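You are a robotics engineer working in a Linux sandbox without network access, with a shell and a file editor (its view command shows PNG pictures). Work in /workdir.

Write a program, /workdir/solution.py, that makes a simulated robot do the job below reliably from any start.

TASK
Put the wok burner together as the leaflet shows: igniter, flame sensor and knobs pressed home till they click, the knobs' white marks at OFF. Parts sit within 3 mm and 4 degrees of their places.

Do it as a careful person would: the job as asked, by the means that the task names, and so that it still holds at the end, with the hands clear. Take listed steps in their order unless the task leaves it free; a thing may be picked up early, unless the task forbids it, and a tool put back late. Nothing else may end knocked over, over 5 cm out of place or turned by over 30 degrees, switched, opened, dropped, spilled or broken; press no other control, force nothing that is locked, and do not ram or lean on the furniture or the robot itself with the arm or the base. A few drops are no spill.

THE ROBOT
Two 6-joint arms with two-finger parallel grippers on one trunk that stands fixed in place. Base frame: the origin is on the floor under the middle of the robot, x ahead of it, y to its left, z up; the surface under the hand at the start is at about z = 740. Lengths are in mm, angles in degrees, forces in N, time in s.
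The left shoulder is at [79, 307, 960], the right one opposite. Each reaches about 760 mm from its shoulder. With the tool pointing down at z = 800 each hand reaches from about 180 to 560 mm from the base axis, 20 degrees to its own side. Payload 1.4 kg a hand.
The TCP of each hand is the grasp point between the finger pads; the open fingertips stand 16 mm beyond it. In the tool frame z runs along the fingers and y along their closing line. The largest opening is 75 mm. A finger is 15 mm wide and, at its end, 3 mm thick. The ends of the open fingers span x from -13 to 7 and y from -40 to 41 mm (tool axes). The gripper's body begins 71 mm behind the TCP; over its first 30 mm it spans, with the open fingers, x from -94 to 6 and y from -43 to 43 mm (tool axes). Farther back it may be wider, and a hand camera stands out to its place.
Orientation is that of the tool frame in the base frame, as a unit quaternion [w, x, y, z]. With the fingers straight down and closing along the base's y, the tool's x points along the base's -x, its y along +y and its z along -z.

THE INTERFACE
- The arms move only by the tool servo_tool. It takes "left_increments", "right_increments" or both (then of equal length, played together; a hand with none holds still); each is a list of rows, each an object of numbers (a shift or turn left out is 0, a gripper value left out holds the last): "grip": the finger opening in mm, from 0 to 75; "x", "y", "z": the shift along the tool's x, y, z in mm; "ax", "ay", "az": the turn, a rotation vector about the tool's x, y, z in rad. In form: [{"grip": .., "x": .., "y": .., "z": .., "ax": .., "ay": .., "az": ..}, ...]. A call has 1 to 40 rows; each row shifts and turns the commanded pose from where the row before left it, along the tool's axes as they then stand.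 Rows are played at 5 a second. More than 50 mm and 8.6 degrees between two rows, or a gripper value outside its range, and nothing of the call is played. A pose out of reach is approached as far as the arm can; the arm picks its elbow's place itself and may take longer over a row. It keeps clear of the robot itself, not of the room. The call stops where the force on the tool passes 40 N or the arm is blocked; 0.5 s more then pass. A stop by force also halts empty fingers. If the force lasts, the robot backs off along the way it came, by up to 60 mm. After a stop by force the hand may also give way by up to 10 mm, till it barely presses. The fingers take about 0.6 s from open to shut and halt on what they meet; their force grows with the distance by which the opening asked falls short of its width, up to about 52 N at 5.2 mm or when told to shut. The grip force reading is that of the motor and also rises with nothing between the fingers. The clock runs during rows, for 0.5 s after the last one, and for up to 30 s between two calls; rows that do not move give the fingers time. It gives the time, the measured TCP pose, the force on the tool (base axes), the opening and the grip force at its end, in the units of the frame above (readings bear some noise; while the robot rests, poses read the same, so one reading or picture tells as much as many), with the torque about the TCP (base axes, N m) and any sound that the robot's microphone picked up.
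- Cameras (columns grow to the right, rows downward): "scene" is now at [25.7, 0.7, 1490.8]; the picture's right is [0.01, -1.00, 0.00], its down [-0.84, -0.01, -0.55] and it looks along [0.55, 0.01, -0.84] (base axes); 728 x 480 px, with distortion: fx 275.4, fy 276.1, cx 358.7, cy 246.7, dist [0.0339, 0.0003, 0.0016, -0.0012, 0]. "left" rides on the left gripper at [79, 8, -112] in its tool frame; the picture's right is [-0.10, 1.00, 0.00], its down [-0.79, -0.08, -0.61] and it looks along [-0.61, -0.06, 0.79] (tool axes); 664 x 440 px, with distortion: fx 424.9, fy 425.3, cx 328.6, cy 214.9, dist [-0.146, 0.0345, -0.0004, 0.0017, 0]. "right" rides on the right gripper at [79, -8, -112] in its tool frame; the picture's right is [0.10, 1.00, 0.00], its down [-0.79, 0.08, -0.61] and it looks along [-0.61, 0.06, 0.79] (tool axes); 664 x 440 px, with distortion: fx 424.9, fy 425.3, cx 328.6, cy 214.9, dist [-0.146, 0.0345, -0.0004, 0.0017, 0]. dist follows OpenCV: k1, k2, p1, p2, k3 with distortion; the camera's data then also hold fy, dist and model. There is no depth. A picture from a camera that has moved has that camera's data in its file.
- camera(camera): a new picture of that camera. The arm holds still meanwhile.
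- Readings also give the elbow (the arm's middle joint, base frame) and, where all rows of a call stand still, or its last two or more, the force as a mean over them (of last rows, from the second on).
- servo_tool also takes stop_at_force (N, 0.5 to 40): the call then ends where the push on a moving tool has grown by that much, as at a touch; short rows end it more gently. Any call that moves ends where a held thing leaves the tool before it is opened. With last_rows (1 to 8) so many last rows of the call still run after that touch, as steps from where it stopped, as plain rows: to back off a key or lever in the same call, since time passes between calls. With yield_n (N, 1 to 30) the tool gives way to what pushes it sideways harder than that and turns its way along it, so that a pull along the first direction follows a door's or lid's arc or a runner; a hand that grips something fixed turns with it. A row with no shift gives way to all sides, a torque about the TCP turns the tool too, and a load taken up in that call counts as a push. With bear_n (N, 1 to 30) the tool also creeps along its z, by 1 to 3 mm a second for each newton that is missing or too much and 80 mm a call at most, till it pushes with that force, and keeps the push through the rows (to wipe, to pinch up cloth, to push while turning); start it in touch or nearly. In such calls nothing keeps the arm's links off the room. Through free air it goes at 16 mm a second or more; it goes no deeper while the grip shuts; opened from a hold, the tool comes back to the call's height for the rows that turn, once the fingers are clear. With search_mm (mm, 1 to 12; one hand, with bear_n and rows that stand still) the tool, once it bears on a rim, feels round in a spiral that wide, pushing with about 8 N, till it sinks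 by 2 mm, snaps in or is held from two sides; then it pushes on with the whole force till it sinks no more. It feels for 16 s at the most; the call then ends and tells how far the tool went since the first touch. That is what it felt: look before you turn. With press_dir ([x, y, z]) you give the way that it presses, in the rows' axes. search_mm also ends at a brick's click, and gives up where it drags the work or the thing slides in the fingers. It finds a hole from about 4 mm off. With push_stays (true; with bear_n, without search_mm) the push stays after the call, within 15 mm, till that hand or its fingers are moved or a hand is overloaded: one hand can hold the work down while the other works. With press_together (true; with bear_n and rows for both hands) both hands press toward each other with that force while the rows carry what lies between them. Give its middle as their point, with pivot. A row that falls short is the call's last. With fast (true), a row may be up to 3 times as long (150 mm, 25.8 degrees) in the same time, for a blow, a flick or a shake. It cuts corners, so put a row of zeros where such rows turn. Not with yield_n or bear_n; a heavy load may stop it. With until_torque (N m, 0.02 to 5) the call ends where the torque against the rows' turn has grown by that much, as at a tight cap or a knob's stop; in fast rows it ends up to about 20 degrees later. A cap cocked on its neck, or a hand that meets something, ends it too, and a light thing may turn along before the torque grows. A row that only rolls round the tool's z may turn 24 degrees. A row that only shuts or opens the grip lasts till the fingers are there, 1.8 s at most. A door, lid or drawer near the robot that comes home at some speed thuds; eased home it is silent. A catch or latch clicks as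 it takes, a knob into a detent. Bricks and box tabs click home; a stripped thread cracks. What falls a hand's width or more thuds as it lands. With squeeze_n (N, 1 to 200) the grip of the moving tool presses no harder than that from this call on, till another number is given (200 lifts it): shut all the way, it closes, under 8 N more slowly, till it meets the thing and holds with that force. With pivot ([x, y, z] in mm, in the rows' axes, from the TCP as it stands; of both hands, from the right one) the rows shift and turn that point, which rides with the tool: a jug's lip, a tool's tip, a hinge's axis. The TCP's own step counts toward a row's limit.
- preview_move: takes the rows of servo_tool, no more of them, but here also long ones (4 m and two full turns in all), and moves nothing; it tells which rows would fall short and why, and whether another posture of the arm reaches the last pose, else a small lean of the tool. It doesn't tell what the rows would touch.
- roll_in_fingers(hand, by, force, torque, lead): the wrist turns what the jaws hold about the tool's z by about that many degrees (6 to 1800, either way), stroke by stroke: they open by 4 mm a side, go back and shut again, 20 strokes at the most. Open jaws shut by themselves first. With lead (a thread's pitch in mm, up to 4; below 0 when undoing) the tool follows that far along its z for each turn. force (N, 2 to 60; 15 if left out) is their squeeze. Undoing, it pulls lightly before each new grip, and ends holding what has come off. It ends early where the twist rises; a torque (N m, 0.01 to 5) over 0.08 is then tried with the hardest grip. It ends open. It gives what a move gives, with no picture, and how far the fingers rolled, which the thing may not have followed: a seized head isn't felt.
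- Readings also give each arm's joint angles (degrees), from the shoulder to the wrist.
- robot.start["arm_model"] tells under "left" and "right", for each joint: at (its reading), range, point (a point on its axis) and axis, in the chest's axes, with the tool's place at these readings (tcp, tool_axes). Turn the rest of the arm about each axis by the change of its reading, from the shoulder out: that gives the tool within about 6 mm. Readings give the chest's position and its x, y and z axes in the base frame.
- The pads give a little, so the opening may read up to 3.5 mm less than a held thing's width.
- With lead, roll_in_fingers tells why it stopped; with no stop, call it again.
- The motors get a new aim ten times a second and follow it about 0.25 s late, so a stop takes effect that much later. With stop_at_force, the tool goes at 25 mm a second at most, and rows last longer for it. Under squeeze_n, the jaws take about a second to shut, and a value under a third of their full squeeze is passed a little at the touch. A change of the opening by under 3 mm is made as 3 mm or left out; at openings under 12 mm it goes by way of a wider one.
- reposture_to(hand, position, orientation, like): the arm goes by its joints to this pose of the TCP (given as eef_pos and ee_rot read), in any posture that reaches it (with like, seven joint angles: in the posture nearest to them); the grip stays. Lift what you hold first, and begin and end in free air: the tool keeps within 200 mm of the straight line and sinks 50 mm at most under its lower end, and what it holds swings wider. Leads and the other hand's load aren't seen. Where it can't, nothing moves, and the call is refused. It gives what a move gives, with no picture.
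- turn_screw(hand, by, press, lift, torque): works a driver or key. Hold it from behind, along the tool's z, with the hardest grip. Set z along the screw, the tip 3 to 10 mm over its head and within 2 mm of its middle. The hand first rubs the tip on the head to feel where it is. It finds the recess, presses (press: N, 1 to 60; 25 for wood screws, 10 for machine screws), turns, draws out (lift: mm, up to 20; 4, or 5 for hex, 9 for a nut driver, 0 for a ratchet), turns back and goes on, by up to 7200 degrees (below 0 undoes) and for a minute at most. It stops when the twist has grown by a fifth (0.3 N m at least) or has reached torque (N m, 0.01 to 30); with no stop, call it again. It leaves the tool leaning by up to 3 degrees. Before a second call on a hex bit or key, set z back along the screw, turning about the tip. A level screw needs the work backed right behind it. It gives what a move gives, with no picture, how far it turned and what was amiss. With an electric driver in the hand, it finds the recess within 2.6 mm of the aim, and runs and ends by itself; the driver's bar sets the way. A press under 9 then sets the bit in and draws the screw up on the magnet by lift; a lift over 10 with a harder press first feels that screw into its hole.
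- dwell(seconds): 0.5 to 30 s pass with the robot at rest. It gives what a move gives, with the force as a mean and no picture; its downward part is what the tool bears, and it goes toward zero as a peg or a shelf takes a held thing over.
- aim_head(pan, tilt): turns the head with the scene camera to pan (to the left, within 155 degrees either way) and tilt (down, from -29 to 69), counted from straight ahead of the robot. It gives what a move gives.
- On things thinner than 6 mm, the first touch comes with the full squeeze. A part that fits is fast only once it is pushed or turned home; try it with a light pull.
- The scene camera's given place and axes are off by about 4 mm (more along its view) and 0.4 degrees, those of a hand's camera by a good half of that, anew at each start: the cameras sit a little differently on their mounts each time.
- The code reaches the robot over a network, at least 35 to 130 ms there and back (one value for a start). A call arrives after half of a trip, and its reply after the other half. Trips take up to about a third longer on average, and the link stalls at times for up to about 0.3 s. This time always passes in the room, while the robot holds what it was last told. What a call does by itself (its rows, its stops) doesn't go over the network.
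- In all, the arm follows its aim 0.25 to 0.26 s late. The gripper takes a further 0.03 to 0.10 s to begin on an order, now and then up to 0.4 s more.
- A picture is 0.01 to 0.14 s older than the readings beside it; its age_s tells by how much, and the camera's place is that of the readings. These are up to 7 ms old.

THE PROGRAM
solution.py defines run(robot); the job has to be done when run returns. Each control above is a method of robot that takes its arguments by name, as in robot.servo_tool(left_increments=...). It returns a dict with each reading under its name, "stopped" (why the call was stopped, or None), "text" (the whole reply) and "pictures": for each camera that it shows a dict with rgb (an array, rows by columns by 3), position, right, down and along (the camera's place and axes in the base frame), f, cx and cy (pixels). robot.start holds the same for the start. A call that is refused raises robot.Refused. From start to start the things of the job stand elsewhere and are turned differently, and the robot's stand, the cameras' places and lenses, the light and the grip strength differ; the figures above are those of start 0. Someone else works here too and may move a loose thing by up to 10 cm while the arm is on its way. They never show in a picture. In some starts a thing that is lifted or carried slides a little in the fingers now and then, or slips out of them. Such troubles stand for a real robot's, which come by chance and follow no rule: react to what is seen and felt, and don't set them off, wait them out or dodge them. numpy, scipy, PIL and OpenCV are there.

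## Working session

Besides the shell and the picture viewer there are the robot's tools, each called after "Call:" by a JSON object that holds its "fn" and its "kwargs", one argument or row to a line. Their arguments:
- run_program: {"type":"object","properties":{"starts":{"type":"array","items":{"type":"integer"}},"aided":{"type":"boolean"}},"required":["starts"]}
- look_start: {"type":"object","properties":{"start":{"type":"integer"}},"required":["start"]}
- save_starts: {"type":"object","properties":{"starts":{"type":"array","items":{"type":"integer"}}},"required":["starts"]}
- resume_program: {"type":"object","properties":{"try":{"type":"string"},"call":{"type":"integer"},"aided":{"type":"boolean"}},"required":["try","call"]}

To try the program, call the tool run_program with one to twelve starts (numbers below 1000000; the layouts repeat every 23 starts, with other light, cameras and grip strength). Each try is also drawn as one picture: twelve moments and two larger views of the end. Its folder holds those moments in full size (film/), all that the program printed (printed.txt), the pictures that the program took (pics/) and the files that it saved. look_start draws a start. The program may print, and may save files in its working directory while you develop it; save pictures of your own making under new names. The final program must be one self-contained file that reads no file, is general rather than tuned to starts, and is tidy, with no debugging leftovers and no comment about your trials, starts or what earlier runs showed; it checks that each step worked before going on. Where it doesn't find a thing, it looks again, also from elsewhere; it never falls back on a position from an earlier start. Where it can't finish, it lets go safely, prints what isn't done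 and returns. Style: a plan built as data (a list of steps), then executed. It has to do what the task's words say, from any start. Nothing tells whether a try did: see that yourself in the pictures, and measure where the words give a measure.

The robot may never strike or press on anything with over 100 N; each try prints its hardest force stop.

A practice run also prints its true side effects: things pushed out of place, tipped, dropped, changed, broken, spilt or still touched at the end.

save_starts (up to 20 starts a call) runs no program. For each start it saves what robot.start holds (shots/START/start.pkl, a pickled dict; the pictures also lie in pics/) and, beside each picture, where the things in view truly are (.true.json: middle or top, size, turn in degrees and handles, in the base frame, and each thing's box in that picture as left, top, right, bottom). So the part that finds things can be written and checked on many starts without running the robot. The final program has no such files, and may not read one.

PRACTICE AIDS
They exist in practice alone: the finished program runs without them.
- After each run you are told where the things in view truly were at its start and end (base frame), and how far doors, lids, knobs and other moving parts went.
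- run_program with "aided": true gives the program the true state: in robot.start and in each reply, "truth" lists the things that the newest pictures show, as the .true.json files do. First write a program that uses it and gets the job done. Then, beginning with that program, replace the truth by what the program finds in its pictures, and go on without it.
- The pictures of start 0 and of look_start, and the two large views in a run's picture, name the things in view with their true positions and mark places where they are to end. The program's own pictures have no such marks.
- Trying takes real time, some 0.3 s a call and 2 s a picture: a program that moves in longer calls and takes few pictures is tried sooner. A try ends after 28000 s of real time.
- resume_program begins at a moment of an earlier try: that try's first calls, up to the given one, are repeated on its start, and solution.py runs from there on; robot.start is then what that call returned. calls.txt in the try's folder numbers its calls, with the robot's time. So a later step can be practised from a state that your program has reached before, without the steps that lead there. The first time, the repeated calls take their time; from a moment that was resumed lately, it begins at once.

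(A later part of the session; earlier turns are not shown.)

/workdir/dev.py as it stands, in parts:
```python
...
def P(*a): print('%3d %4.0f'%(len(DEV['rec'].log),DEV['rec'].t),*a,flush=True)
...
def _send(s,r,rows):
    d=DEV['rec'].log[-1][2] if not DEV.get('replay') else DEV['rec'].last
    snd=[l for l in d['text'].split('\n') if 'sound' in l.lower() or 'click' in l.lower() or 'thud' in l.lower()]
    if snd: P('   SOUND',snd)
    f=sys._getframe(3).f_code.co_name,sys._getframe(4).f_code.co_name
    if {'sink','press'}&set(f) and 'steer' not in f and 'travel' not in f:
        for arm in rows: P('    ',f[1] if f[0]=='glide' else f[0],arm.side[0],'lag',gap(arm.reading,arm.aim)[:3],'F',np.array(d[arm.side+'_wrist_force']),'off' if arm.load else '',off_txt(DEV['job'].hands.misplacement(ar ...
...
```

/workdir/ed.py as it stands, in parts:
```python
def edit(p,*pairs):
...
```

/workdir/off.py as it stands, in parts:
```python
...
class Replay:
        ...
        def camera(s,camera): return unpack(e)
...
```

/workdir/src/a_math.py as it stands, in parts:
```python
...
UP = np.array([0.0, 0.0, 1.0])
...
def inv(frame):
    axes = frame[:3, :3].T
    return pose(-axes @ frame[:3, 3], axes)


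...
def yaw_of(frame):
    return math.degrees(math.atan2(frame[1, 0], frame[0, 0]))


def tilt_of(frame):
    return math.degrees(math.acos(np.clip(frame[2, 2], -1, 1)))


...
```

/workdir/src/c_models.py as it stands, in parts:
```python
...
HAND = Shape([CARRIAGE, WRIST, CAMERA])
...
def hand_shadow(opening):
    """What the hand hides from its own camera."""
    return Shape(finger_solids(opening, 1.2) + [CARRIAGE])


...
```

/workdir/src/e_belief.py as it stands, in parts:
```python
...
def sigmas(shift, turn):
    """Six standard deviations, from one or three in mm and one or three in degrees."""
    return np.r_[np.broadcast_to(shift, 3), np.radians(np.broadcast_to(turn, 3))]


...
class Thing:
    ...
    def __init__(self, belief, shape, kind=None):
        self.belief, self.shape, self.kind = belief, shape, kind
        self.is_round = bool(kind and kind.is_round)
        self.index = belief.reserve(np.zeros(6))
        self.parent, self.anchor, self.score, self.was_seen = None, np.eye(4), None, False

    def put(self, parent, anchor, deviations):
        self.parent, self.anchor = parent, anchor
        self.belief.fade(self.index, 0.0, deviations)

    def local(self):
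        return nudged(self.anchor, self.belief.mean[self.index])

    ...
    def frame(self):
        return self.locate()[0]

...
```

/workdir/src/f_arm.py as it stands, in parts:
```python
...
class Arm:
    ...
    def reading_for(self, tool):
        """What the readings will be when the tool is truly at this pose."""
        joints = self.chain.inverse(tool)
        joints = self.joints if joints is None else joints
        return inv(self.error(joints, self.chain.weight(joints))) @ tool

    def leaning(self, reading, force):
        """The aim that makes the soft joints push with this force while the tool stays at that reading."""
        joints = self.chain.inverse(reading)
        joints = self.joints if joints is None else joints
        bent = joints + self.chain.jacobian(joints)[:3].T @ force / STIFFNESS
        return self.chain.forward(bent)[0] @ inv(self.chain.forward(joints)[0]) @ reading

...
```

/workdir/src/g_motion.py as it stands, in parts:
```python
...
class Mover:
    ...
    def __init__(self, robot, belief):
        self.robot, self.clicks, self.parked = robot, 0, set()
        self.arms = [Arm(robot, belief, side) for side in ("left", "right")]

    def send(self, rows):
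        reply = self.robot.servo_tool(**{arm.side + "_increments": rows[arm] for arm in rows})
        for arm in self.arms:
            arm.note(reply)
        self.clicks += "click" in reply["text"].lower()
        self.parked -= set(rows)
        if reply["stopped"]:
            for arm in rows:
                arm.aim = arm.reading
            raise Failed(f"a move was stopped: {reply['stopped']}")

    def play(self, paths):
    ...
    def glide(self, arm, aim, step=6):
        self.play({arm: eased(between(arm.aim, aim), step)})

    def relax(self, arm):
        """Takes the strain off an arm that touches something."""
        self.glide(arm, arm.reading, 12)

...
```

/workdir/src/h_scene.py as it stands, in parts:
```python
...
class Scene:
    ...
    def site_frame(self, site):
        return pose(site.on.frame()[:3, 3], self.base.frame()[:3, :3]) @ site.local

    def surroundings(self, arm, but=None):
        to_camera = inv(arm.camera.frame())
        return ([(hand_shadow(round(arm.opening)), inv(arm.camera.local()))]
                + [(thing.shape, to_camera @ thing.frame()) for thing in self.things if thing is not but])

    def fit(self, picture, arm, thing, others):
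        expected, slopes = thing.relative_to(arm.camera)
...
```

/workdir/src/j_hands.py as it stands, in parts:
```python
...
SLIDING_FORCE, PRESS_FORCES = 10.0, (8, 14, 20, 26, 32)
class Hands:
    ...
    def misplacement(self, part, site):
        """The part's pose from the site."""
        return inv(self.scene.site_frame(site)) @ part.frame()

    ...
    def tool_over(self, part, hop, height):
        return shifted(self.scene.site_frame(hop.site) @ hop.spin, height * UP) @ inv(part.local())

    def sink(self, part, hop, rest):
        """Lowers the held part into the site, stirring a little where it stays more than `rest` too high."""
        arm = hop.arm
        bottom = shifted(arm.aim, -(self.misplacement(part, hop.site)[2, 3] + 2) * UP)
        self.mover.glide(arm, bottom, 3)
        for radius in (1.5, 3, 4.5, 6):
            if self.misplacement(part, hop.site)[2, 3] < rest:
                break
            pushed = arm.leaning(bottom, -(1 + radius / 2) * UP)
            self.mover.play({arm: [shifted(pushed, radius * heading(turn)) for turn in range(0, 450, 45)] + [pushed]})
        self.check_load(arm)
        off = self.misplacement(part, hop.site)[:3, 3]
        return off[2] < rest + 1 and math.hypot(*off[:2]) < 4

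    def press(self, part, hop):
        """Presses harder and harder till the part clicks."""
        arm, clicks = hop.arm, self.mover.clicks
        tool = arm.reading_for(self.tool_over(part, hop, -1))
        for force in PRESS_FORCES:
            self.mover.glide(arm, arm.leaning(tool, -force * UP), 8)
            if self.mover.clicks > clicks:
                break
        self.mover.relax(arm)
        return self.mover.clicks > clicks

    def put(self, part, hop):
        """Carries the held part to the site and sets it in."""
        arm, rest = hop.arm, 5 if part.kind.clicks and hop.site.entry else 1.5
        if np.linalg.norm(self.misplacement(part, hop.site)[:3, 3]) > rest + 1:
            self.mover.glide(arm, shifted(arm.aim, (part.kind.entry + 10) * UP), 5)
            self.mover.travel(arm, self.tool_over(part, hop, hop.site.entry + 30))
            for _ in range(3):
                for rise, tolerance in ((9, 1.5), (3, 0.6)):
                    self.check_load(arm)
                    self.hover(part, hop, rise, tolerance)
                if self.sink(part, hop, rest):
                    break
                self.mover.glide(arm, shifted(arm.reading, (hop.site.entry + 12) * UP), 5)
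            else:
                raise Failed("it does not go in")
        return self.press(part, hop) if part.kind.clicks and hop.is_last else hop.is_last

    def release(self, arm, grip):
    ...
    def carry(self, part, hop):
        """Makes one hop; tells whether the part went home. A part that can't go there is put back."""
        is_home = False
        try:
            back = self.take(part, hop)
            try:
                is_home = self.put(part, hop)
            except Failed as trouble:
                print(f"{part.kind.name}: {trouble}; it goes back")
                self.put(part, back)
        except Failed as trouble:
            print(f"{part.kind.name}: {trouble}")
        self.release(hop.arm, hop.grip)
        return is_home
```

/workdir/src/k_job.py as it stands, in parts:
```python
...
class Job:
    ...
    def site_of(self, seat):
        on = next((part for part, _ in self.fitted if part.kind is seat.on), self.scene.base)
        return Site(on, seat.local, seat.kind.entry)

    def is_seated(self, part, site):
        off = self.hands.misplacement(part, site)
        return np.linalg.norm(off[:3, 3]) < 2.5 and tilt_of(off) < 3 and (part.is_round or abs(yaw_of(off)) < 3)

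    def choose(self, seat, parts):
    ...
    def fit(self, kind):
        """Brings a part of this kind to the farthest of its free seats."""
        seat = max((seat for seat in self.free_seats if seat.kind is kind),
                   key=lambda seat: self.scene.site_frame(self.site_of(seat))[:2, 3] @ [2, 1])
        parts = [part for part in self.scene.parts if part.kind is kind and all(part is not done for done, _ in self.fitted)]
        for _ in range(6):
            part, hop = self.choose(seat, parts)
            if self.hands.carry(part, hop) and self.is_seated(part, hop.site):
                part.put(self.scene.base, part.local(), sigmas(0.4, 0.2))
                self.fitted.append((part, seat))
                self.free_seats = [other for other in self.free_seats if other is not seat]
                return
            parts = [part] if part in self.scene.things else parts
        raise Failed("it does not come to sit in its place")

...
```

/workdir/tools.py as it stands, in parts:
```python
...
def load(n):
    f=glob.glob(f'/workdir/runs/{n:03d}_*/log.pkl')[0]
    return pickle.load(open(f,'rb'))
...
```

View /workdir/tmp/a.png

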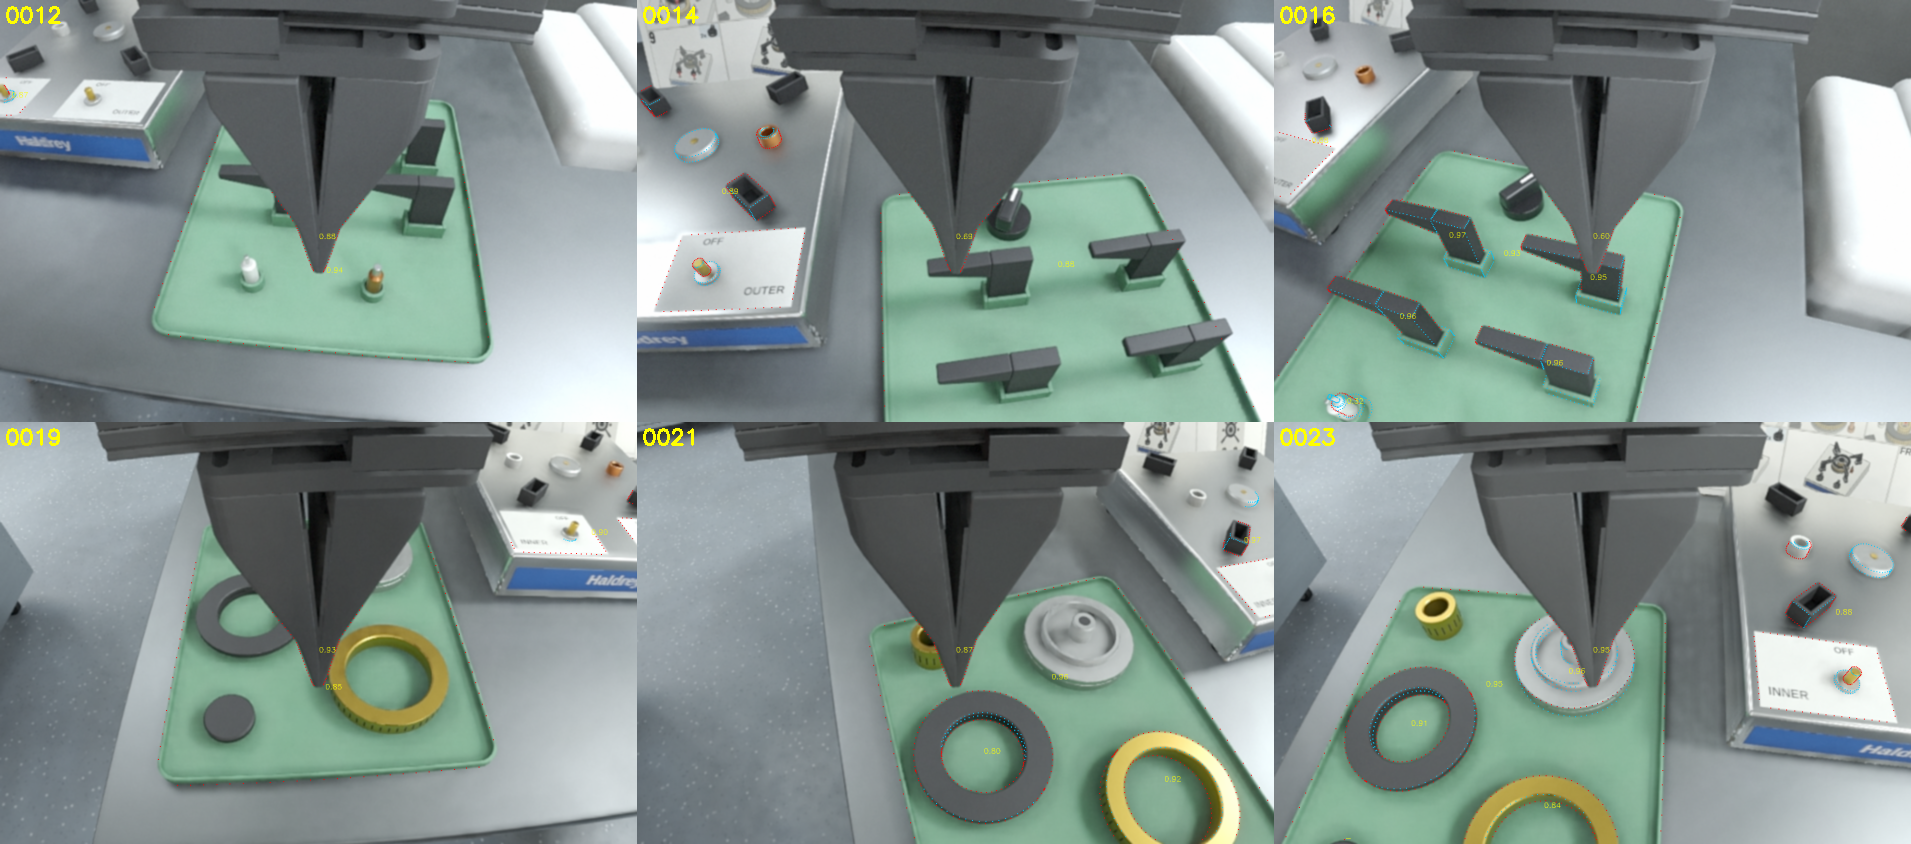

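```bash
cd /workdir && python - <<'E'
from ed import edit
edit('src/g_motion.py',("self.robot, self.clicks, self.parked = robot, 0, set()","self.robot, self.parked = robot, set()"),
 ('''        self.clicks += "click" in reply["text"].lower()
''','''        for arm in rows:
            if arm.load and any(sound in str(reply.get("heard")) for sound in ("snap", "click")):
                arm.load.has_clicked = True
'''))
edit('src/e_belief.py',("self.parent, self.anchor, self.score, self.was_seen = None, np.eye(4), None, False","self.parent, self.anchor, self.score = None, np.eye(4), None\n        self.was_seen = self.has_clicked = False"))
edit('src/h_scene.py',('''        return ([(hand_shadow(round(arm.opening)), inv(arm.camera.local()))]
''','''        return ([(hand_shadow(round(arm.opening)), inv(arm.camera.local()))]
                + [(shape, to_camera @ other.frame()) for other in self.mover.arms if other is not arm
                   for shape in (HAND, hand_shadow(round(other.opening)))]
'''))
edit('src/j_hands.py',(('    def press(self','    def put(self'),'''    def press(self, part, hop):
        """Presses harder and harder till the part clicks."""
        arm = hop.arm
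        tool = arm.reading_for(self.tool_over(part, hop, -1))
        for force in PRESS_FORCES:
            if not part.has_clicked:
                self.mover.glide(arm, arm.leaning(tool, -force * UP), 8)
        self.mover.relax(arm)

'''),
("        return self.press(part, hop) if part.kind.clicks and hop.is_last else hop.is_last\n","""        if part.kind.clicks and hop.is_last:
            self.press(part, hop)
"""),
("            if self.misplacement(part, hop.site)[2, 3] < rest:\n","            if part.has_clicked or self.misplacement(part, hop.site)[2, 3] < rest:\n"),
("        return off[2] < rest + 1 and math.hypot(*off[:2]) < 4\n","        return part.has_clicked or off[2] < rest + 1 and math.hypot(*off[:2]) < 4\n"),
('''        """Makes one hop; tells whether the part went home. A part that can't go there is put back."""
        is_home = False
''','''        """Makes one hop. A part that can't go there is put back."""
'''),("is_home = self.put(part, hop)","self.put(part, hop)"),("        return is_home\n",""))
edit('src/k_job.py',("            if self.hands.carry(part, hop) and self.is_seated(part, hop.site):\n                part.put(self.scene.base, part.local(), sigmas(0.4, 0.2))\n","""            self.hands.carry(part, hop)
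            site = self.site_of(seat)
            if self.is_seated(part, site):
                part.put(self.scene.base, inv(self.scene.base.frame()) @ self.scene.site_frame(site),
                         sigmas((0.7, 0.7, 0.2), (0.2, 0.2, 2 * (not part.is_round))))
"""),
("        return np.linalg.norm(off[:3, 3]) < 2.5 and tilt_of(off) < 3 and (part.is_round or abs(yaw_of(off)) < 3)\n",
"""        is_down = part.has_clicked if part.kind.clicks else np.linalg.norm(off[:3, 3]) < 2.5 and tilt_of(off) < 3
        return is_down and (part.is_round or abs(yaw_of(off)) < 3)
"""))
edit('dev.py',(("    snd=[l","    f=sys._get"),"    if d.get('heard'): P('   HEARD',d['heard'])\n"))
E
bash mk.sh
```

```text
(no output)
```

Call:
{"fn": "run_program", "kwargs": {
  "starts": [1,30],
  "aided": true
}}

```text
start 1: the program ran to its end; ended at 1333 s after 800 calls; force stops 0; side effects: none; picture: runs/016_start1/film.png
truly, at the start (base frame, mm): wok burner base middle [605.0, -4.0, 783.0], turned -93.0 degrees; burner body middle [535.0, 261.0, 762.0], turned -90.0 degrees; outer crown middle [375.0, 260.0, 752.0], turned -90.0 degrees; outer cap ring middle [454.0, 383.0, 750.0], turned -90.0 degrees; inner crown middle [564.0, 396.0, 758.0], turned -90.0 degrees; inner cap middle [339.0, 395.0, 751.0], turned -90.0 degrees; pan support middle [410.0, -248.0, 777.0], turned -90.0 degrees; pan support middle [410.0, -368.0, 777.0], turned -90.0 degrees; pan support middle [485.0, -248.0, 777.0], turned -90.0 degrees; pan support middle [485.0, -368.0, 777.0], turned -90.0 degrees; igniter pin middle [340.0, -245.0, 765.0], turned -90.0 degrees; flame sensor middle [340.0, -345.0, 765.0], turned -90.0 degrees; gas knob middle [561.0, -288.0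, 759.0], turned -119.0 degrees; gas knob middle [648.0, -298.0, 755.0], turned -134.0 degrees; burner parts tray middle [445.0, -305.0, 750.0], turned -90.0 degrees; burner parts tray middle [449.0, 315.0, 745.0], turned -90.0 degrees
truly, at the end (base frame, mm): wok burner base middle [390.0, 7.0, 783.0], turned -93.0 degrees; burner body middle [421.0, 5.0, 828.0], turned -121.0 degrees; outer crown middle [421.0, 5.0, 834.0], turned -101.0 degrees; outer cap ring middle [421.0, 5.0, 842.0], turned -149.0 degrees; inner crown middle [420.0, 6.0, 840.0], turned -135.0 degrees; inner cap middle [420.0, 6.0, 854.0], turned -150.0 degrees; pan support middle [410.0, -248.0, 777.0], turned -90.0 degrees; pan support middle [410.0, -368.0, 777.0], turned -90.0 degrees; pan support middle [485.0, -248.0, 777.0], turned -90.0 degrees; pan support middle [485.0, -368.0, 777.0], turned -90.0 degrees; igniter pin middle [424.0, 77.0, 831.0], turned -30.0 degrees; flame sensor middle [417.0, -67.0, 831.0], turned -107.0 degrees; gas knob middle [561.0, -288.0, 759.0], turned -119.0 degrees; gas knob middle [648.0, -298.0, 755.0], turned -134.0 degrees; burner parts tray middle [445.0, -305.0, 750.0], turned -90.0 degrees; burner parts tray middle [450.0, 315.0, 745.0], turned -90.0 degrees
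67 panrt0.90 outng0.85
767 1275    load [ 8.9  0.2 63.8] open 11.8 off [ 6.2 -0.3 17.5] tilt 2.1 yaw 0.3
767 1275   sink -> False
pan support: it does not go in; it goes back
772 1292    look r f0.80 tray0.93 panrt0.93 panrt0.66
772 1292    load [ 8.1  0.2 64.1] open 11.8 off [-1.  -6.  55.7] tilt 0.6 yaw 0.2
773 1294    steer err [-0.9  0.9  1.4 -0.3  0.  -0.1] lag [3.4 1.8 8.3]
774 1294    look r f0.80 tray0.92 panrt0.93 panrt0.89
774 1294    load [ 8.5 -0.1 64.2] open 11.8 off [-0.1  0.1 23.5] tilt 0.7 yaw 0.1
779 1299    steer err [-0.4  0.4 -0.  -0.  -0.1  0.2] lag [ 3.5  2.1 11.1]
780 1302      sink r lag [ 1.4  2.  -4.3] F [-0.8  1.   7. ] off [ 0.4  2.9 13.8] tilt 0.7 yaw 0.3
781 1305      sink r lag [-1.4  3.4 -7.5] F [-2.1  2.3  8.3] off [ 0.7  3.8 13.5] tilt 1.2 yaw 0.6
782 1308      sink r lag [-3.4  3.8 -9.1] F [0.1 0.7 8.8] off [ 0.6  4.2 13.4] tilt 1.0 yaw 0.5
783 1311      sink r lag [ -5.5   4.6 -10.5] F [ 0.   0.9 10.4] off [ 0.7  5.4 13.3] tilt 0.9 yaw 0.7
784 1314      sink r lag [ -7.4   5.  -11.3] F [ 0.2  2.4 10.1] off [ 0.8  6.6 12.7] tilt 1.4 yaw 0.7
785 1314    look r f0.80 tray0.90 panrt0.91 panrt0.77
785 1314    load [ 7.8 -0.1 64.3] open 11.8 off [ 1.1  7.6 13.3] tilt 1.8 yaw 0.7
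785 1314   sink -> False
787 1318    look r f0.80 tray0.92 panrt0.94 panrt0.84
787 1318    load [ 8.2 -0.4 64.1] open 11.8 off [ 0.   0.3 25.5] tilt 0.6 yaw 0.7
789 1319    steer err [ 0.9  0.2  0.2 -0.1  0.1 -0.3] lag [ 4.3  1.1 12.1]
790 1319    look r f0.80 tray0.92 panrt0.93 panrt0.92
790 1319    load [ 9.1 -0.  63.7] open 11.8 off [-1.5 -1.1 24.8] tilt 0.7 yaw 0.3
792 1322    steer err [ 0.2 -0.5 -0.2  0.2 -0.2  0.2] lag [ 4.7  1.6 10. ]
793 1324      sink r lag [ 2.8  2.  -5.2] F [0.3 0.7 8.2] off [ 0.3  1.5 13.5] tilt 0.7 yaw -0.0
794 1327      sink r lag [1.4 3.5 5.8] F [-0.4  0.9 -1.2] off [ 1.1  0.4 -1.2] tilt 1.0 yaw -0.1
795 1327    look r f0.80 tray0.92 panrt0.76 panrt0.67
795 1327    load [ 9.4 -0.2 63.4] open 11.8 off [ 1.3  0.1 -0.7] tilt 0.8 yaw -0.3
795 1327   sink -> True
795 1327   put -> None [ 1.3  0.1 -0.7] tilt 0.8 yaw -0.3
800 1333    look r f0.79 tray0.94 panrt0.92 panrt0.90
800 1333   released [ 3.8 -0.2 -0.7] tilt 0.7 yaw -0.1
Could not fit the pan support: it does not come to sit in its place. Not done: fit the pan support, fit the pan support, fit the pan support, fit the pan support, fit the knob, fit the knob, put the base back, clear the hands
800 1333 END ['igner', 'flaor', 'burdy', 'outwn', 'outng', 'innwn', 'innap']

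start 30: the program ran to its end; ended at 1368 s after 786 calls; force stops 0; side effects: none; picture: runs/016_start30/film.png
truly, at the start (base frame, mm): wok burner base middle [630.0, 51.0, 783.0], turned -92.0 degrees; burner body middle [576.0, 302.0, 762.0], turned -87.0 degrees; outer crown middle [416.0, 293.0, 752.0], turned -87.0 degrees; outer cap ring middle [489.0, 420.0, 750.0], turned -87.0 degrees; inner crown middle [598.0, 439.0, 758.0], turned -87.0 degrees; inner cap middle [373.0, 426.0, 751.0], turned -87.0 degrees; pan support middle [460.0, -198.0, 777.0], turned -90.0 degrees; pan support middle [460.0, -318.0, 777.0], turned -90.0 degrees; pan support middle [535.0, -198.0, 777.0], turned -90.0 degrees; pan support middle [535.0, -318.0, 777.0], turned -90.0 degrees; igniter pin middle [390.0, -195.0, 765.0], turned -90.0 degrees; flame sensor middle [390.0, -295.0, 765.0], turned -90.0 degrees; gas knob middle [689.0, -182.0, 755.0], turned 38.0 degrees; gas knob middle [630.0, -319.0, 759.0], turned 140.0 degrees; burner parts tray middle [495.0, -255.0, 750.0], turned -90.0 degrees; burner parts tray middle [487.0, 352.0, 745.0], turned -87.0 degrees
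truly, at the end (base frame, mm): wok burner base middle [428.0, 46.0, 783.0], turned -90.0 degrees; burner body middle [457.0, 46.0, 828.0], turned -142.0 degrees; outer crown middle [458.0, 46.0, 834.0], turned -60.0 degrees; outer cap ring middle [457.0, 46.0, 842.0], turned -147.0 degrees; inner cap middle [456.0, 47.0, 854.0], turned -130.0 degrees; pan support middle [460.0, -199.0, 777.0], turned -90.0 degrees; pan support middle [460.0, -319.0, 777.0], turned -90.0 degrees; pan support middle [535.0, -199.0, 777.0], turned -90.0 degrees; pan support middle [533.0, -287.0, 769.0], turned -90.0 degrees; gas knob middle [689.0, -182.0, 755.0], turned 38.0 degrees; gas knob middle [630.0, -320.0, 759.0], turned 140.0 degrees; burner parts tray middle [488.0, 352.0, 745.0], turned -87.0 degrees; burner parts tray middle [495.0, -256.0, 750.0], turned -90.0 degrees
4.  70.] cost 11
734 1210    look r f0.80 tray0.85 panrt0.93 panrt0.27
pan support: it is not where it was
739 1215    look r f0.72 tray0.88 panrt0.89
739 1215   released [-6.8 -1.1 15.8] tilt 1.2 yaw 1.1
742 1222    look r f0.61 tray0.93 panrt0.97 panrt0.95 panrt0.97
742 1222    found []
744 1232    look r f0.71 tray0.96 panrt0.93 panrt0.97 panrt0.97
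744 1232    found []
746 1242    look r f0.94 tray0.85 panrt0.97 panrt0.79 panrt0.96
746 1242    found []
748 1252    look r f0.61 tray0.87 base0.72 panrt0.95
748 1252    found [('knoob', [683.0, -182.0, 740.0], 0.93)]
750 1262    look r f0.96 tray0.85 panrt0.90 knoob0.90
750 1262    found [('knoob', [626.0, -321.0, 744.0], 0.9)]
752 1275    look r f0.96 tray0.85 base0.84 panrt0.90
752 1275    found []
756 1285    look l f0.96 tray0.95
756 1285    found []
758 1290    look l f0.96 tray0.95 base0.87
758 1290    found []
760 1296    look l f0.96 tray0.72 base0.75 igner0.86 outwn0.79 burdy0.78 outng0.89
760 1296    found []
763 1304    look r f0.94 tray0.83 base0.78 panrt0.80 panrt0.90 outwn0.83 burdy0.85 outng0.39
763 1304    found []
765 1309    look r f0.77 tray0.96 base0.86 flaor0.71 panrt0.92 panrt0.97 panrt0.96 outwn0.54 burdy0.66 outng0.84 knoob0.93
765 1309    found []
767 1314    look r f0.84 tray0.96 base0.80 panrt0.95 panrt0.87 panrt0.97
767 1314    found []
769 1319    look r f0.80 tray0.96 base0.93 flaor0.88 panrt0.94 panrt0.91 panrt0.97 innap0.40 outwn0.83 burdy0.90 innwn0.71 outng0.72 knoob0.92 knoob0.95
769 1319    found []
771 1326    look r f0.96 tray0.84 panrt0.97 panrt0.95 panrt0.96 knoob0.93 knoob0.92
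771 1326    found []
773 1331    look r f0.92 tray0.92 knoob0.95 knoob0.86
773 1331    found []
776 1341    look l f0.96 tray0.76 base0.71 igner0.86 outwn0.80 burdy0.79 outng0.88
776 1341    found []
778 1346    look l f0.96 tray0.94
778 1346    found []
780 1351    look l f0.96 tray0.95 base0.80 igner0.88 outwn0.70 burdy0.67 outng0.87
780 1351    found []
782 1357    look l f0.96 tray0.91
782 1357    found []
784 1362    look l f0.94 tray0.95 base0.73 flaor0.72 igner0.90 innap0.66 outwn0.82 burdy0.77 innwn0.64 outng0.72
784 1362    found []
786 1368    look l f0.96 tray0.90
786 1368    found []
Could not fit the pan support: the pan support is nowhere to be seen. Not done: fit the pan support, fit the pan support, fit the pan support, fit the pan support, fit the knob, fit the knob, put the base back, clear the hands
786 1368 END ['igner', 'flaor', 'burdy', 'outwn', 'outng', 'innwn', 'innap']
```

```bash
cd /workdir; grep -v '  look\|steer\|found' runs/016_start1/printed.txt | awk '$1<380 || /^[a-z]/' | cut -c1-135 | head -130
```

```text
 24   94 SLIDE [604.6  12.9 739.7] tilt 0.0 yaw -90.8 to [386.4  17.2 740. ] tilt 0.0 yaw -90.0
 61  152   dragged [388.2  18.6 740.3] tilt 0.3 yaw -90.5
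 73  166   slid [389.5  18.1 740.4] tilt 0.4 yaw -90.6
 73  166 TAKE igner [ 349. -236.  744.] right w 12 lean 15 last [-72.  30.  70.] cost 7
 82  185   held: opening 10.6 vs plan [1.2 0.1 1.2] tilt 0.6 yaw -0.1
 85  194    load [ 2.4  0.3 31.7] open 10.6 off [ 7.2  9.4 31.4] tilt 0.3 yaw 149.5
 88  197    load [ 2.4  0.3 31.5] open 10.6 off [-1.3 -1.6 25.8] tilt 0.7 yaw 150.4
 99  208      sink r lag [-0.7  1.1 -5.3] F [2.8 3.6 2.2] off [-1.   0.6  2.1] tilt 0.3 yaw 150.1
100  208    load [ 2.1  0.3 31.4] open 10.6 off [-0.9  0.6  2.1] tilt 1.0 yaw 150.1
100  208   sink -> True
101  211      press r lag [-10.9  -9.4 -32.4] F [-1.1 -1.1  8.6] off [1.  1.4 0.7] tilt 1.1 yaw 150.0
102  212    HEARD snap
102  212      press r lag [-18.2 -17.5 -52.8] F [ 2.6  2.9 14.2] off [ 1.6  0.5 -1.2] tilt 0.7 yaw 150.0
103  215   put -> None [0.3 1.3 1.4] tilt 0.6 yaw 149.9
108  220   released [0.1 2.  0.3] tilt 0.7 yaw 149.9
108  220 TAKE flaor [ 350. -337.  744.] right w 12 lean 5 last [72. 30. 70.] cost 6
116  234   held: opening 10.6 vs plan [1.2 0.5 1.3] tilt 0.3 yaw 0.1
119  243    load [-1.7  0.1 31. ] open 10.6 off [-1.1  0.5 49.3] tilt 0.4 yaw 75.1
121  246    load [-1.7  0.2 31. ] open 10.6 off [ 0.1 -1.7 18.1] tilt 0.3 yaw 74.8
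125  251      sink r lag [ 0.3  0.5 -1.9] F [-2.1 -1.6  0.6] off [-0.3  1.1  1. ] tilt 0.3 yaw 75.0
126  251    load [-1.9  0.1 31. ] open 10.6 off [-0.2  1.1  1.1] tilt 0.4 yaw 75.0
126  251   sink -> True
127  253      press r lag [ -5.3  -3.9 -22. ] F [0.9 1.4 8.9] off [-0.5  0.6  0.1] tilt 0.6 yaw 75.1
128  254    HEARD snap
128  254      press r lag [ -8.9  -6.9 -36.5] F [ 1.2 -0.2 15.1] off [ 0.2  0.5 -1.4] tilt 0.5 yaw 75.1
129  256   put -> None [-0.   1.4  0. ] tilt 0.4 yaw 75.0
134  262   released [-0.3  1.2  0.4] tilt 1.0 yaw 75.0
134  262 TAKE burdy [526. 275. 744.] left w 22 lean 15 last [ 0. 30. 70.] cost 5
145  282   held: opening 21.3 vs plan [ 0.6 -0.6  0.1] tilt 0.1 yaw 0.1
148  290    load [ 4.8 -0.4 35.6] open 21.3 off [-4.4 -4.2 36.7] tilt 2.0 yaw 60.4
150  293    load [ 4.9 -0.4 35.5] open 21.3 off [-1.2  1.3 17.4] tilt 0.2 yaw 60.0
154  298      sink l lag [ 2.  -4.8  5.6] F [ 0.4 -0.2 -2.4] off [ 0.4  0.5 -0.3] tilt 0.4 yaw 59.9
155  298    load [ 4.9 -0.4 35.5] open 21.3 off [ 0.1  0.6 -0.2] tilt 0.3 yaw 59.8
155  298   sink -> True
155  298   put -> None [ 0.1  0.6 -0.2] tilt 0.3 yaw 59.8
160  304   released [ 0.3  0.5 -0.1] tilt 0.9 yaw 59.9
160  304 TAKE outwn [366. 269. 744.] left w 14 lean 0 last [ 0.  0. 16.] cost 6
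170  320   held: opening 14.6 vs plan [4.6 0.8 0.4] tilt 0.5 yaw 0.1
173  327    load [ -5.2 -44.3  23.2] open 14.6 off [-6.   1.6 36.6] tilt 1.2 yaw 75.4
177  331    load [ -5.2 -44.4  23.2] open 14.6 off [ 0.4 -1.6 13.8] tilt 0.2 yaw 74.9
186  340      sink l lag [-1.5 -4.4  5.8] F [ 7.4 -5.2 -0.5] off [0.2 1.1 2.3] tilt 0.5 yaw 75.1
187  343      sink l lag [-1.7 -2.8  1.1] F [ 0.2 -0.6 -0.4] off [0.7 0.8 1.7] tilt 0.3 yaw 75.0
188  346      sink l lag [-1.7 -1.9 -1.4] F [ 7.4 -4.8  0.8] off [1.3 0.6 2.1] tilt 0.8 yaw 74.9
189  349      sink l lag [-2.4 -2.  -3.3] F [ 2.5 -1.9  2.1] off [0.8 0.9 1.8] tilt 0.7 yaw 74.9
190  352      sink l lag [-2.  -1.  -5.4] F [ 4.  -1.3  2. ] off [1.4 0.4 1.5] tilt 0.5 yaw 74.9
191  352    load [ -5.  -44.3  23.3] open 14.4 off [0.1 0.4 1.9] tilt 0.3 yaw 74.9
191  352   sink -> True
191  352   put -> None [0.1 0.4 1.9] tilt 0.3 yaw 74.9
196  358   released [-0.3  0.2  0.7] tilt 0.3 yaw 74.9
196  358 TAKE outng [441. 396. 744.] left w 21 lean 10 last [ 0.  0. 10.] cost 5
205  373   held: opening 21.1 vs plan [ 1.8  1.7 -0.3] tilt 0.3 yaw 0.1
208  382    load [ -2.1 -42.9  19.4] open 21.1 off [-6.4 -0.9 35. ] tilt 1.7 yaw 30.5
210  384    load [ -2.1 -42.9  19.3] open 21.1 off [ 0.2  0.9 17.3] tilt 0.4 yaw 29.9
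217  392      sink l lag [ 1.1 -3.2  0.5] F [ 1.5 -1.4  0.8] off [ 1.3 -0.1 -0.1] tilt 0.1 yaw 29.9
218  392    load [ -2.2 -42.9  19.3] open 21.1 off [ 1.   0.3 -0.2] tilt 0.1 yaw 29.9
218  392   sink -> True
218  392   put -> None [ 1.   0.3 -0.2] tilt 0.1 yaw 29.9
223  398   released [ 0.8  0.1 -0.7] tilt 0.0 yaw 30.0
223  398 TAKE innwn [550. 412. 744.] left w 38 lean 10 last [ 0.  0. 16.] cost 6
233  414   held: opening 37.0 vs plan [0.7 0.1 3.2] tilt 0.4 yaw -0.1
236  423    load [ 1.4 -0.1 28.4] open 37.0 off [-3.9 -1.8 48.3] tilt 1.1 yaw 45.1
239  426    load [ 1.4 -0.2 28.4] open 37.0 off [ 0.4  1.5 32.3] tilt 0.7 yaw 45.0
243  433      sink l lag [ 1.1 -2.8 -2.5] F [ 0.3 -0.5  1. ] off [ 0.6 -0.3  1.3] tilt 0.2 yaw 45.0
244  433    load [ 1.3 -0.1 28.3] open 37.0 off [0.1 0.3 0.8] tilt 0.1 yaw 45.0
244  433   sink -> True
244  433   put -> None [0.1 0.3 0.8] tilt 0.1 yaw 45.0
249  439   released [-1.  -0.6  1. ] tilt 0.4 yaw 45.1
249  439 TAKE innap [325. 404. 744.] left w 42 lean 10 last [ 0.  0. 21.] cost 6
257  454   held: opening 40.5 vs plan [1.4 0.2 0. ] tilt 0.4 yaw -0.2
260  463    load [-0.9 -0.2 20.7] open 40.5 off [-3.1  0.9 38.4] tilt 0.2 yaw 30.2
262  466    load [-1.2 -0.3 20.8] open 40.5 off [ 0.3  0.2 16.7] tilt 0.6 yaw 29.9
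268  472      sink l lag [ 0.3 -2.  -0.5] F [0.2 0.  0. ] off [0.8 0.  0.6] tilt 0.1 yaw 30.0
269  472    load [-1.3 -0.3 20.9] open 40.5 off [1.  0.3 0.4] tilt 0.3 yaw 30.0
269  472   sink -> True
269  472   put -> None [1.  0.3 0.4] tilt 0.3 yaw 30.0
274  478   released [ 0.4 -0.2 -1. ] tilt 1.0 yaw 30.1
274  478 TAKE panrt [ 421. -379.  744.] right w 12 lean 25 last [-74. 104.  70.] cost 9
284  500   held: opening 11.8 vs plan [-1.8 -0.5 -0.1] tilt 0.4 yaw -0.1
288  513    load [ 3.2  0.1 64.9] open 11.8 off [ -6.2 -16.4  36.2] tilt 0.6 yaw -0.4
292  517    load [ 3.9  0.  64.7] open 11.8 off [-1.7  2.2 25.4] tilt 0.5 yaw -0.2
296  523      sink r lag [3.5 4.5 0.5] F [2.1 0.7 2.6] off [ 1.7 -0.3 14.9] tilt 1.3 yaw 0.1
297  526      sink r lag [ 0.2  0.9 -8.3] F [1.  0.8 3.8] off [ 1.5  0.1 14.6] tilt 1.3 yaw 0.1
298  529      sink r lag [ -1.9   0.4 -11.6] F [-6.6 -6.   2.9] off [ 1.2 -0.9 14.1] tilt 1.4 yaw 0.1
299  532      sink r lag [ -3.3  -1.8 -16.1] F [1.3 1.4 3.5] off [ 1.4 -0.  14.7] tilt 1.3 yaw 0.2
300  534      sink r lag [ -4.3  -4.5 -19.7] F [0.5 0.1 6.3] off [ 1.5  1.6 14.4] tilt 1.2 yaw 0.4
301  534    load [ 4.   0.  64.7] open 11.8 off [ 1.6  1.9 16.5] tilt 1.4 yaw 0.3
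301  534   sink -> False
303  538    load [ 4.4 -0.1 64.4] open 11.8 off [-8.5  1.5 28.8] tilt 1.6 yaw 0.5
310  546    load [ 5.  -0.  64.1] open 11.8 off [-3.4  0.8 23. ] tilt 0.7 yaw 0.2
319  556      sink r lag [ 4.5  5.5 -2.3] F [-1.6 -1.8  2.4] off [ 1.3  0.1 15.8] tilt 1.4 yaw 0.4
320  558      sink r lag [  0.3   2.5 -11.4] F [1.2 1.  5. ] off [ 0.9 -0.5 15.6] tilt 1.2 yaw 0.3
321  561      sink r lag [ -0.8   0.5 -15.3] F [1.4 0.6 4.8] off [ 0.8  0.2 15.5] tilt 1.2 yaw 0.3
322  564      sink r lag [ -2.7  -0.8 -19. ] F [2.  2.6 6.1] off [ 0.8 -0.1 15.5] tilt 1.3 yaw 0.3
323  567      sink r lag [ -4.6  -2.6 -22.9] F [2.3 1.9 6. ] off [ 0.9  0.6 15.2] tilt 1.1 yaw 0.3
324  567    load [ 5.   0.  63.9] open 11.8 off [ 1.6  1.4 17.4] tilt 1.4 yaw 0.4
324  567   sink -> False
326  571    load [ 5.2  0.2 63.7] open 11.8 off [-7.9  0.2 28. ] tilt 1.6 yaw 0.3
328  572    load [ 5.   0.2 63.6] open 11.8 off [-2.   0.1 23.5] tilt 0.4 yaw 0.2
335  581      sink r lag [ 0.2  4.4 -5.3] F [1.  0.8 3.1] off [ 6.3 -0.4 15.8] tilt 1.9 yaw -0.0
336  584      sink r lag [ -3.4   1.1 -14. ] F [-3.8 -3.1  3.3] off [ 6.1 -0.5 15.4] tilt 2.1 yaw -0.1
337  586      sink r lag [ -4.9  -1.2 -18.1] F [1.1 1.3 6.9] off [ 6.3  0.1 15.4] tilt 1.8 yaw 0.0
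338  589      sink r lag [ -7.   -2.4 -22. ] F [3.8 1.9 6.6] off [ 6.3 -0.3 15.4] tilt 1.8 yaw 0.0
339  592      sink r lag [ -8.5  -4.2 -25.3] F [2.6 2.6 6.8] off [ 6.3  0.1 15. ] tilt 1.8 yaw -0.1
340  592    load [ 5.1  0.2 63.5] open 11.8 off [ 6.9 -0.5 16.7] tilt 2.1 yaw -0.1
340  592   sink -> False
pan support: it does not go in; it goes back
345  609    load [ 3.3  0.2 63.9] open 11.8 off [-1.6 -1.4 58.3] tilt 0.7 yaw 0.1
349  613    load [ 3.1  0.3 64.2] open 11.8 off [-0.3 -1.5 23.3] tilt 0.2 yaw -0.2
353  619      sink r lag [2.3 0.9 5.9] F [0.  0.4 0.3] off [-0.4  0.6  1.1] tilt 0.1 yaw 0.1
354  619    load [ 3.8 -0.9 64.2] open 11.8 off [-0.5 -0.7  1. ] tilt 0.9 yaw -0.4
354  619   sink -> True
354  619   put -> None [-0.5 -0.7  1. ] tilt 0.9 yaw -0.4
359  625   released [ 0.2 -1.3  0.5] tilt 1.0 yaw -0.1
359  625 TAKE panrt [ 419. -379.  745.] right w 12 lean 25 last [-74. 104.  70.] cost 9
368  634   held: opening 11.8 vs plan [-1.3 -0.7  0.4] tilt 0.4 yaw -0.1
372  647    load [ 4.3  0.3 63.7] open 11.8 off [-17.5  -1.6  44.4] tilt 2.1 yaw -0.4
375  650    load [ 4.   0.3 63.7] open 11.8 off [-0.7  1.4 23.1] tilt 0.1 yaw 0.1
pan support: it does not go in; it goes back
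pan support: it does not go in; it goes back
pan support: it does not go in; it goes back
pan support: it does not go in; it goes back
pan support: it does not go in; it goes back
```

```bash
cd /workdir && ls && wc -l src/*.py
```

```text
ba0.py
dev.py
dev_survey.py
e1.py
e2.py
ed.py
kin.py
lib0.py
meas.py
meas2.py
mk.sh
off.py
ov.py
pics
pl.sh
rp.py
runs
shots
solution.py
src
start0
t1.py
t2.py
t3.py
t4.py
t5.py
t6.py
tmp
tools.py
   84 src/a_math.py
  179 src/b_solids.py
  109 src/c_models.py
  133 src/d_picture.py
   97 src/e_belief.py
  145 src/f_arm.py
  109 src/g_motion.py
  216 src/h_scene.py
   81 src/i_planner.py
  167 src/j_hands.py
   93 src/k_job.py
   14 src/zz_rec.py
 1427 total
```

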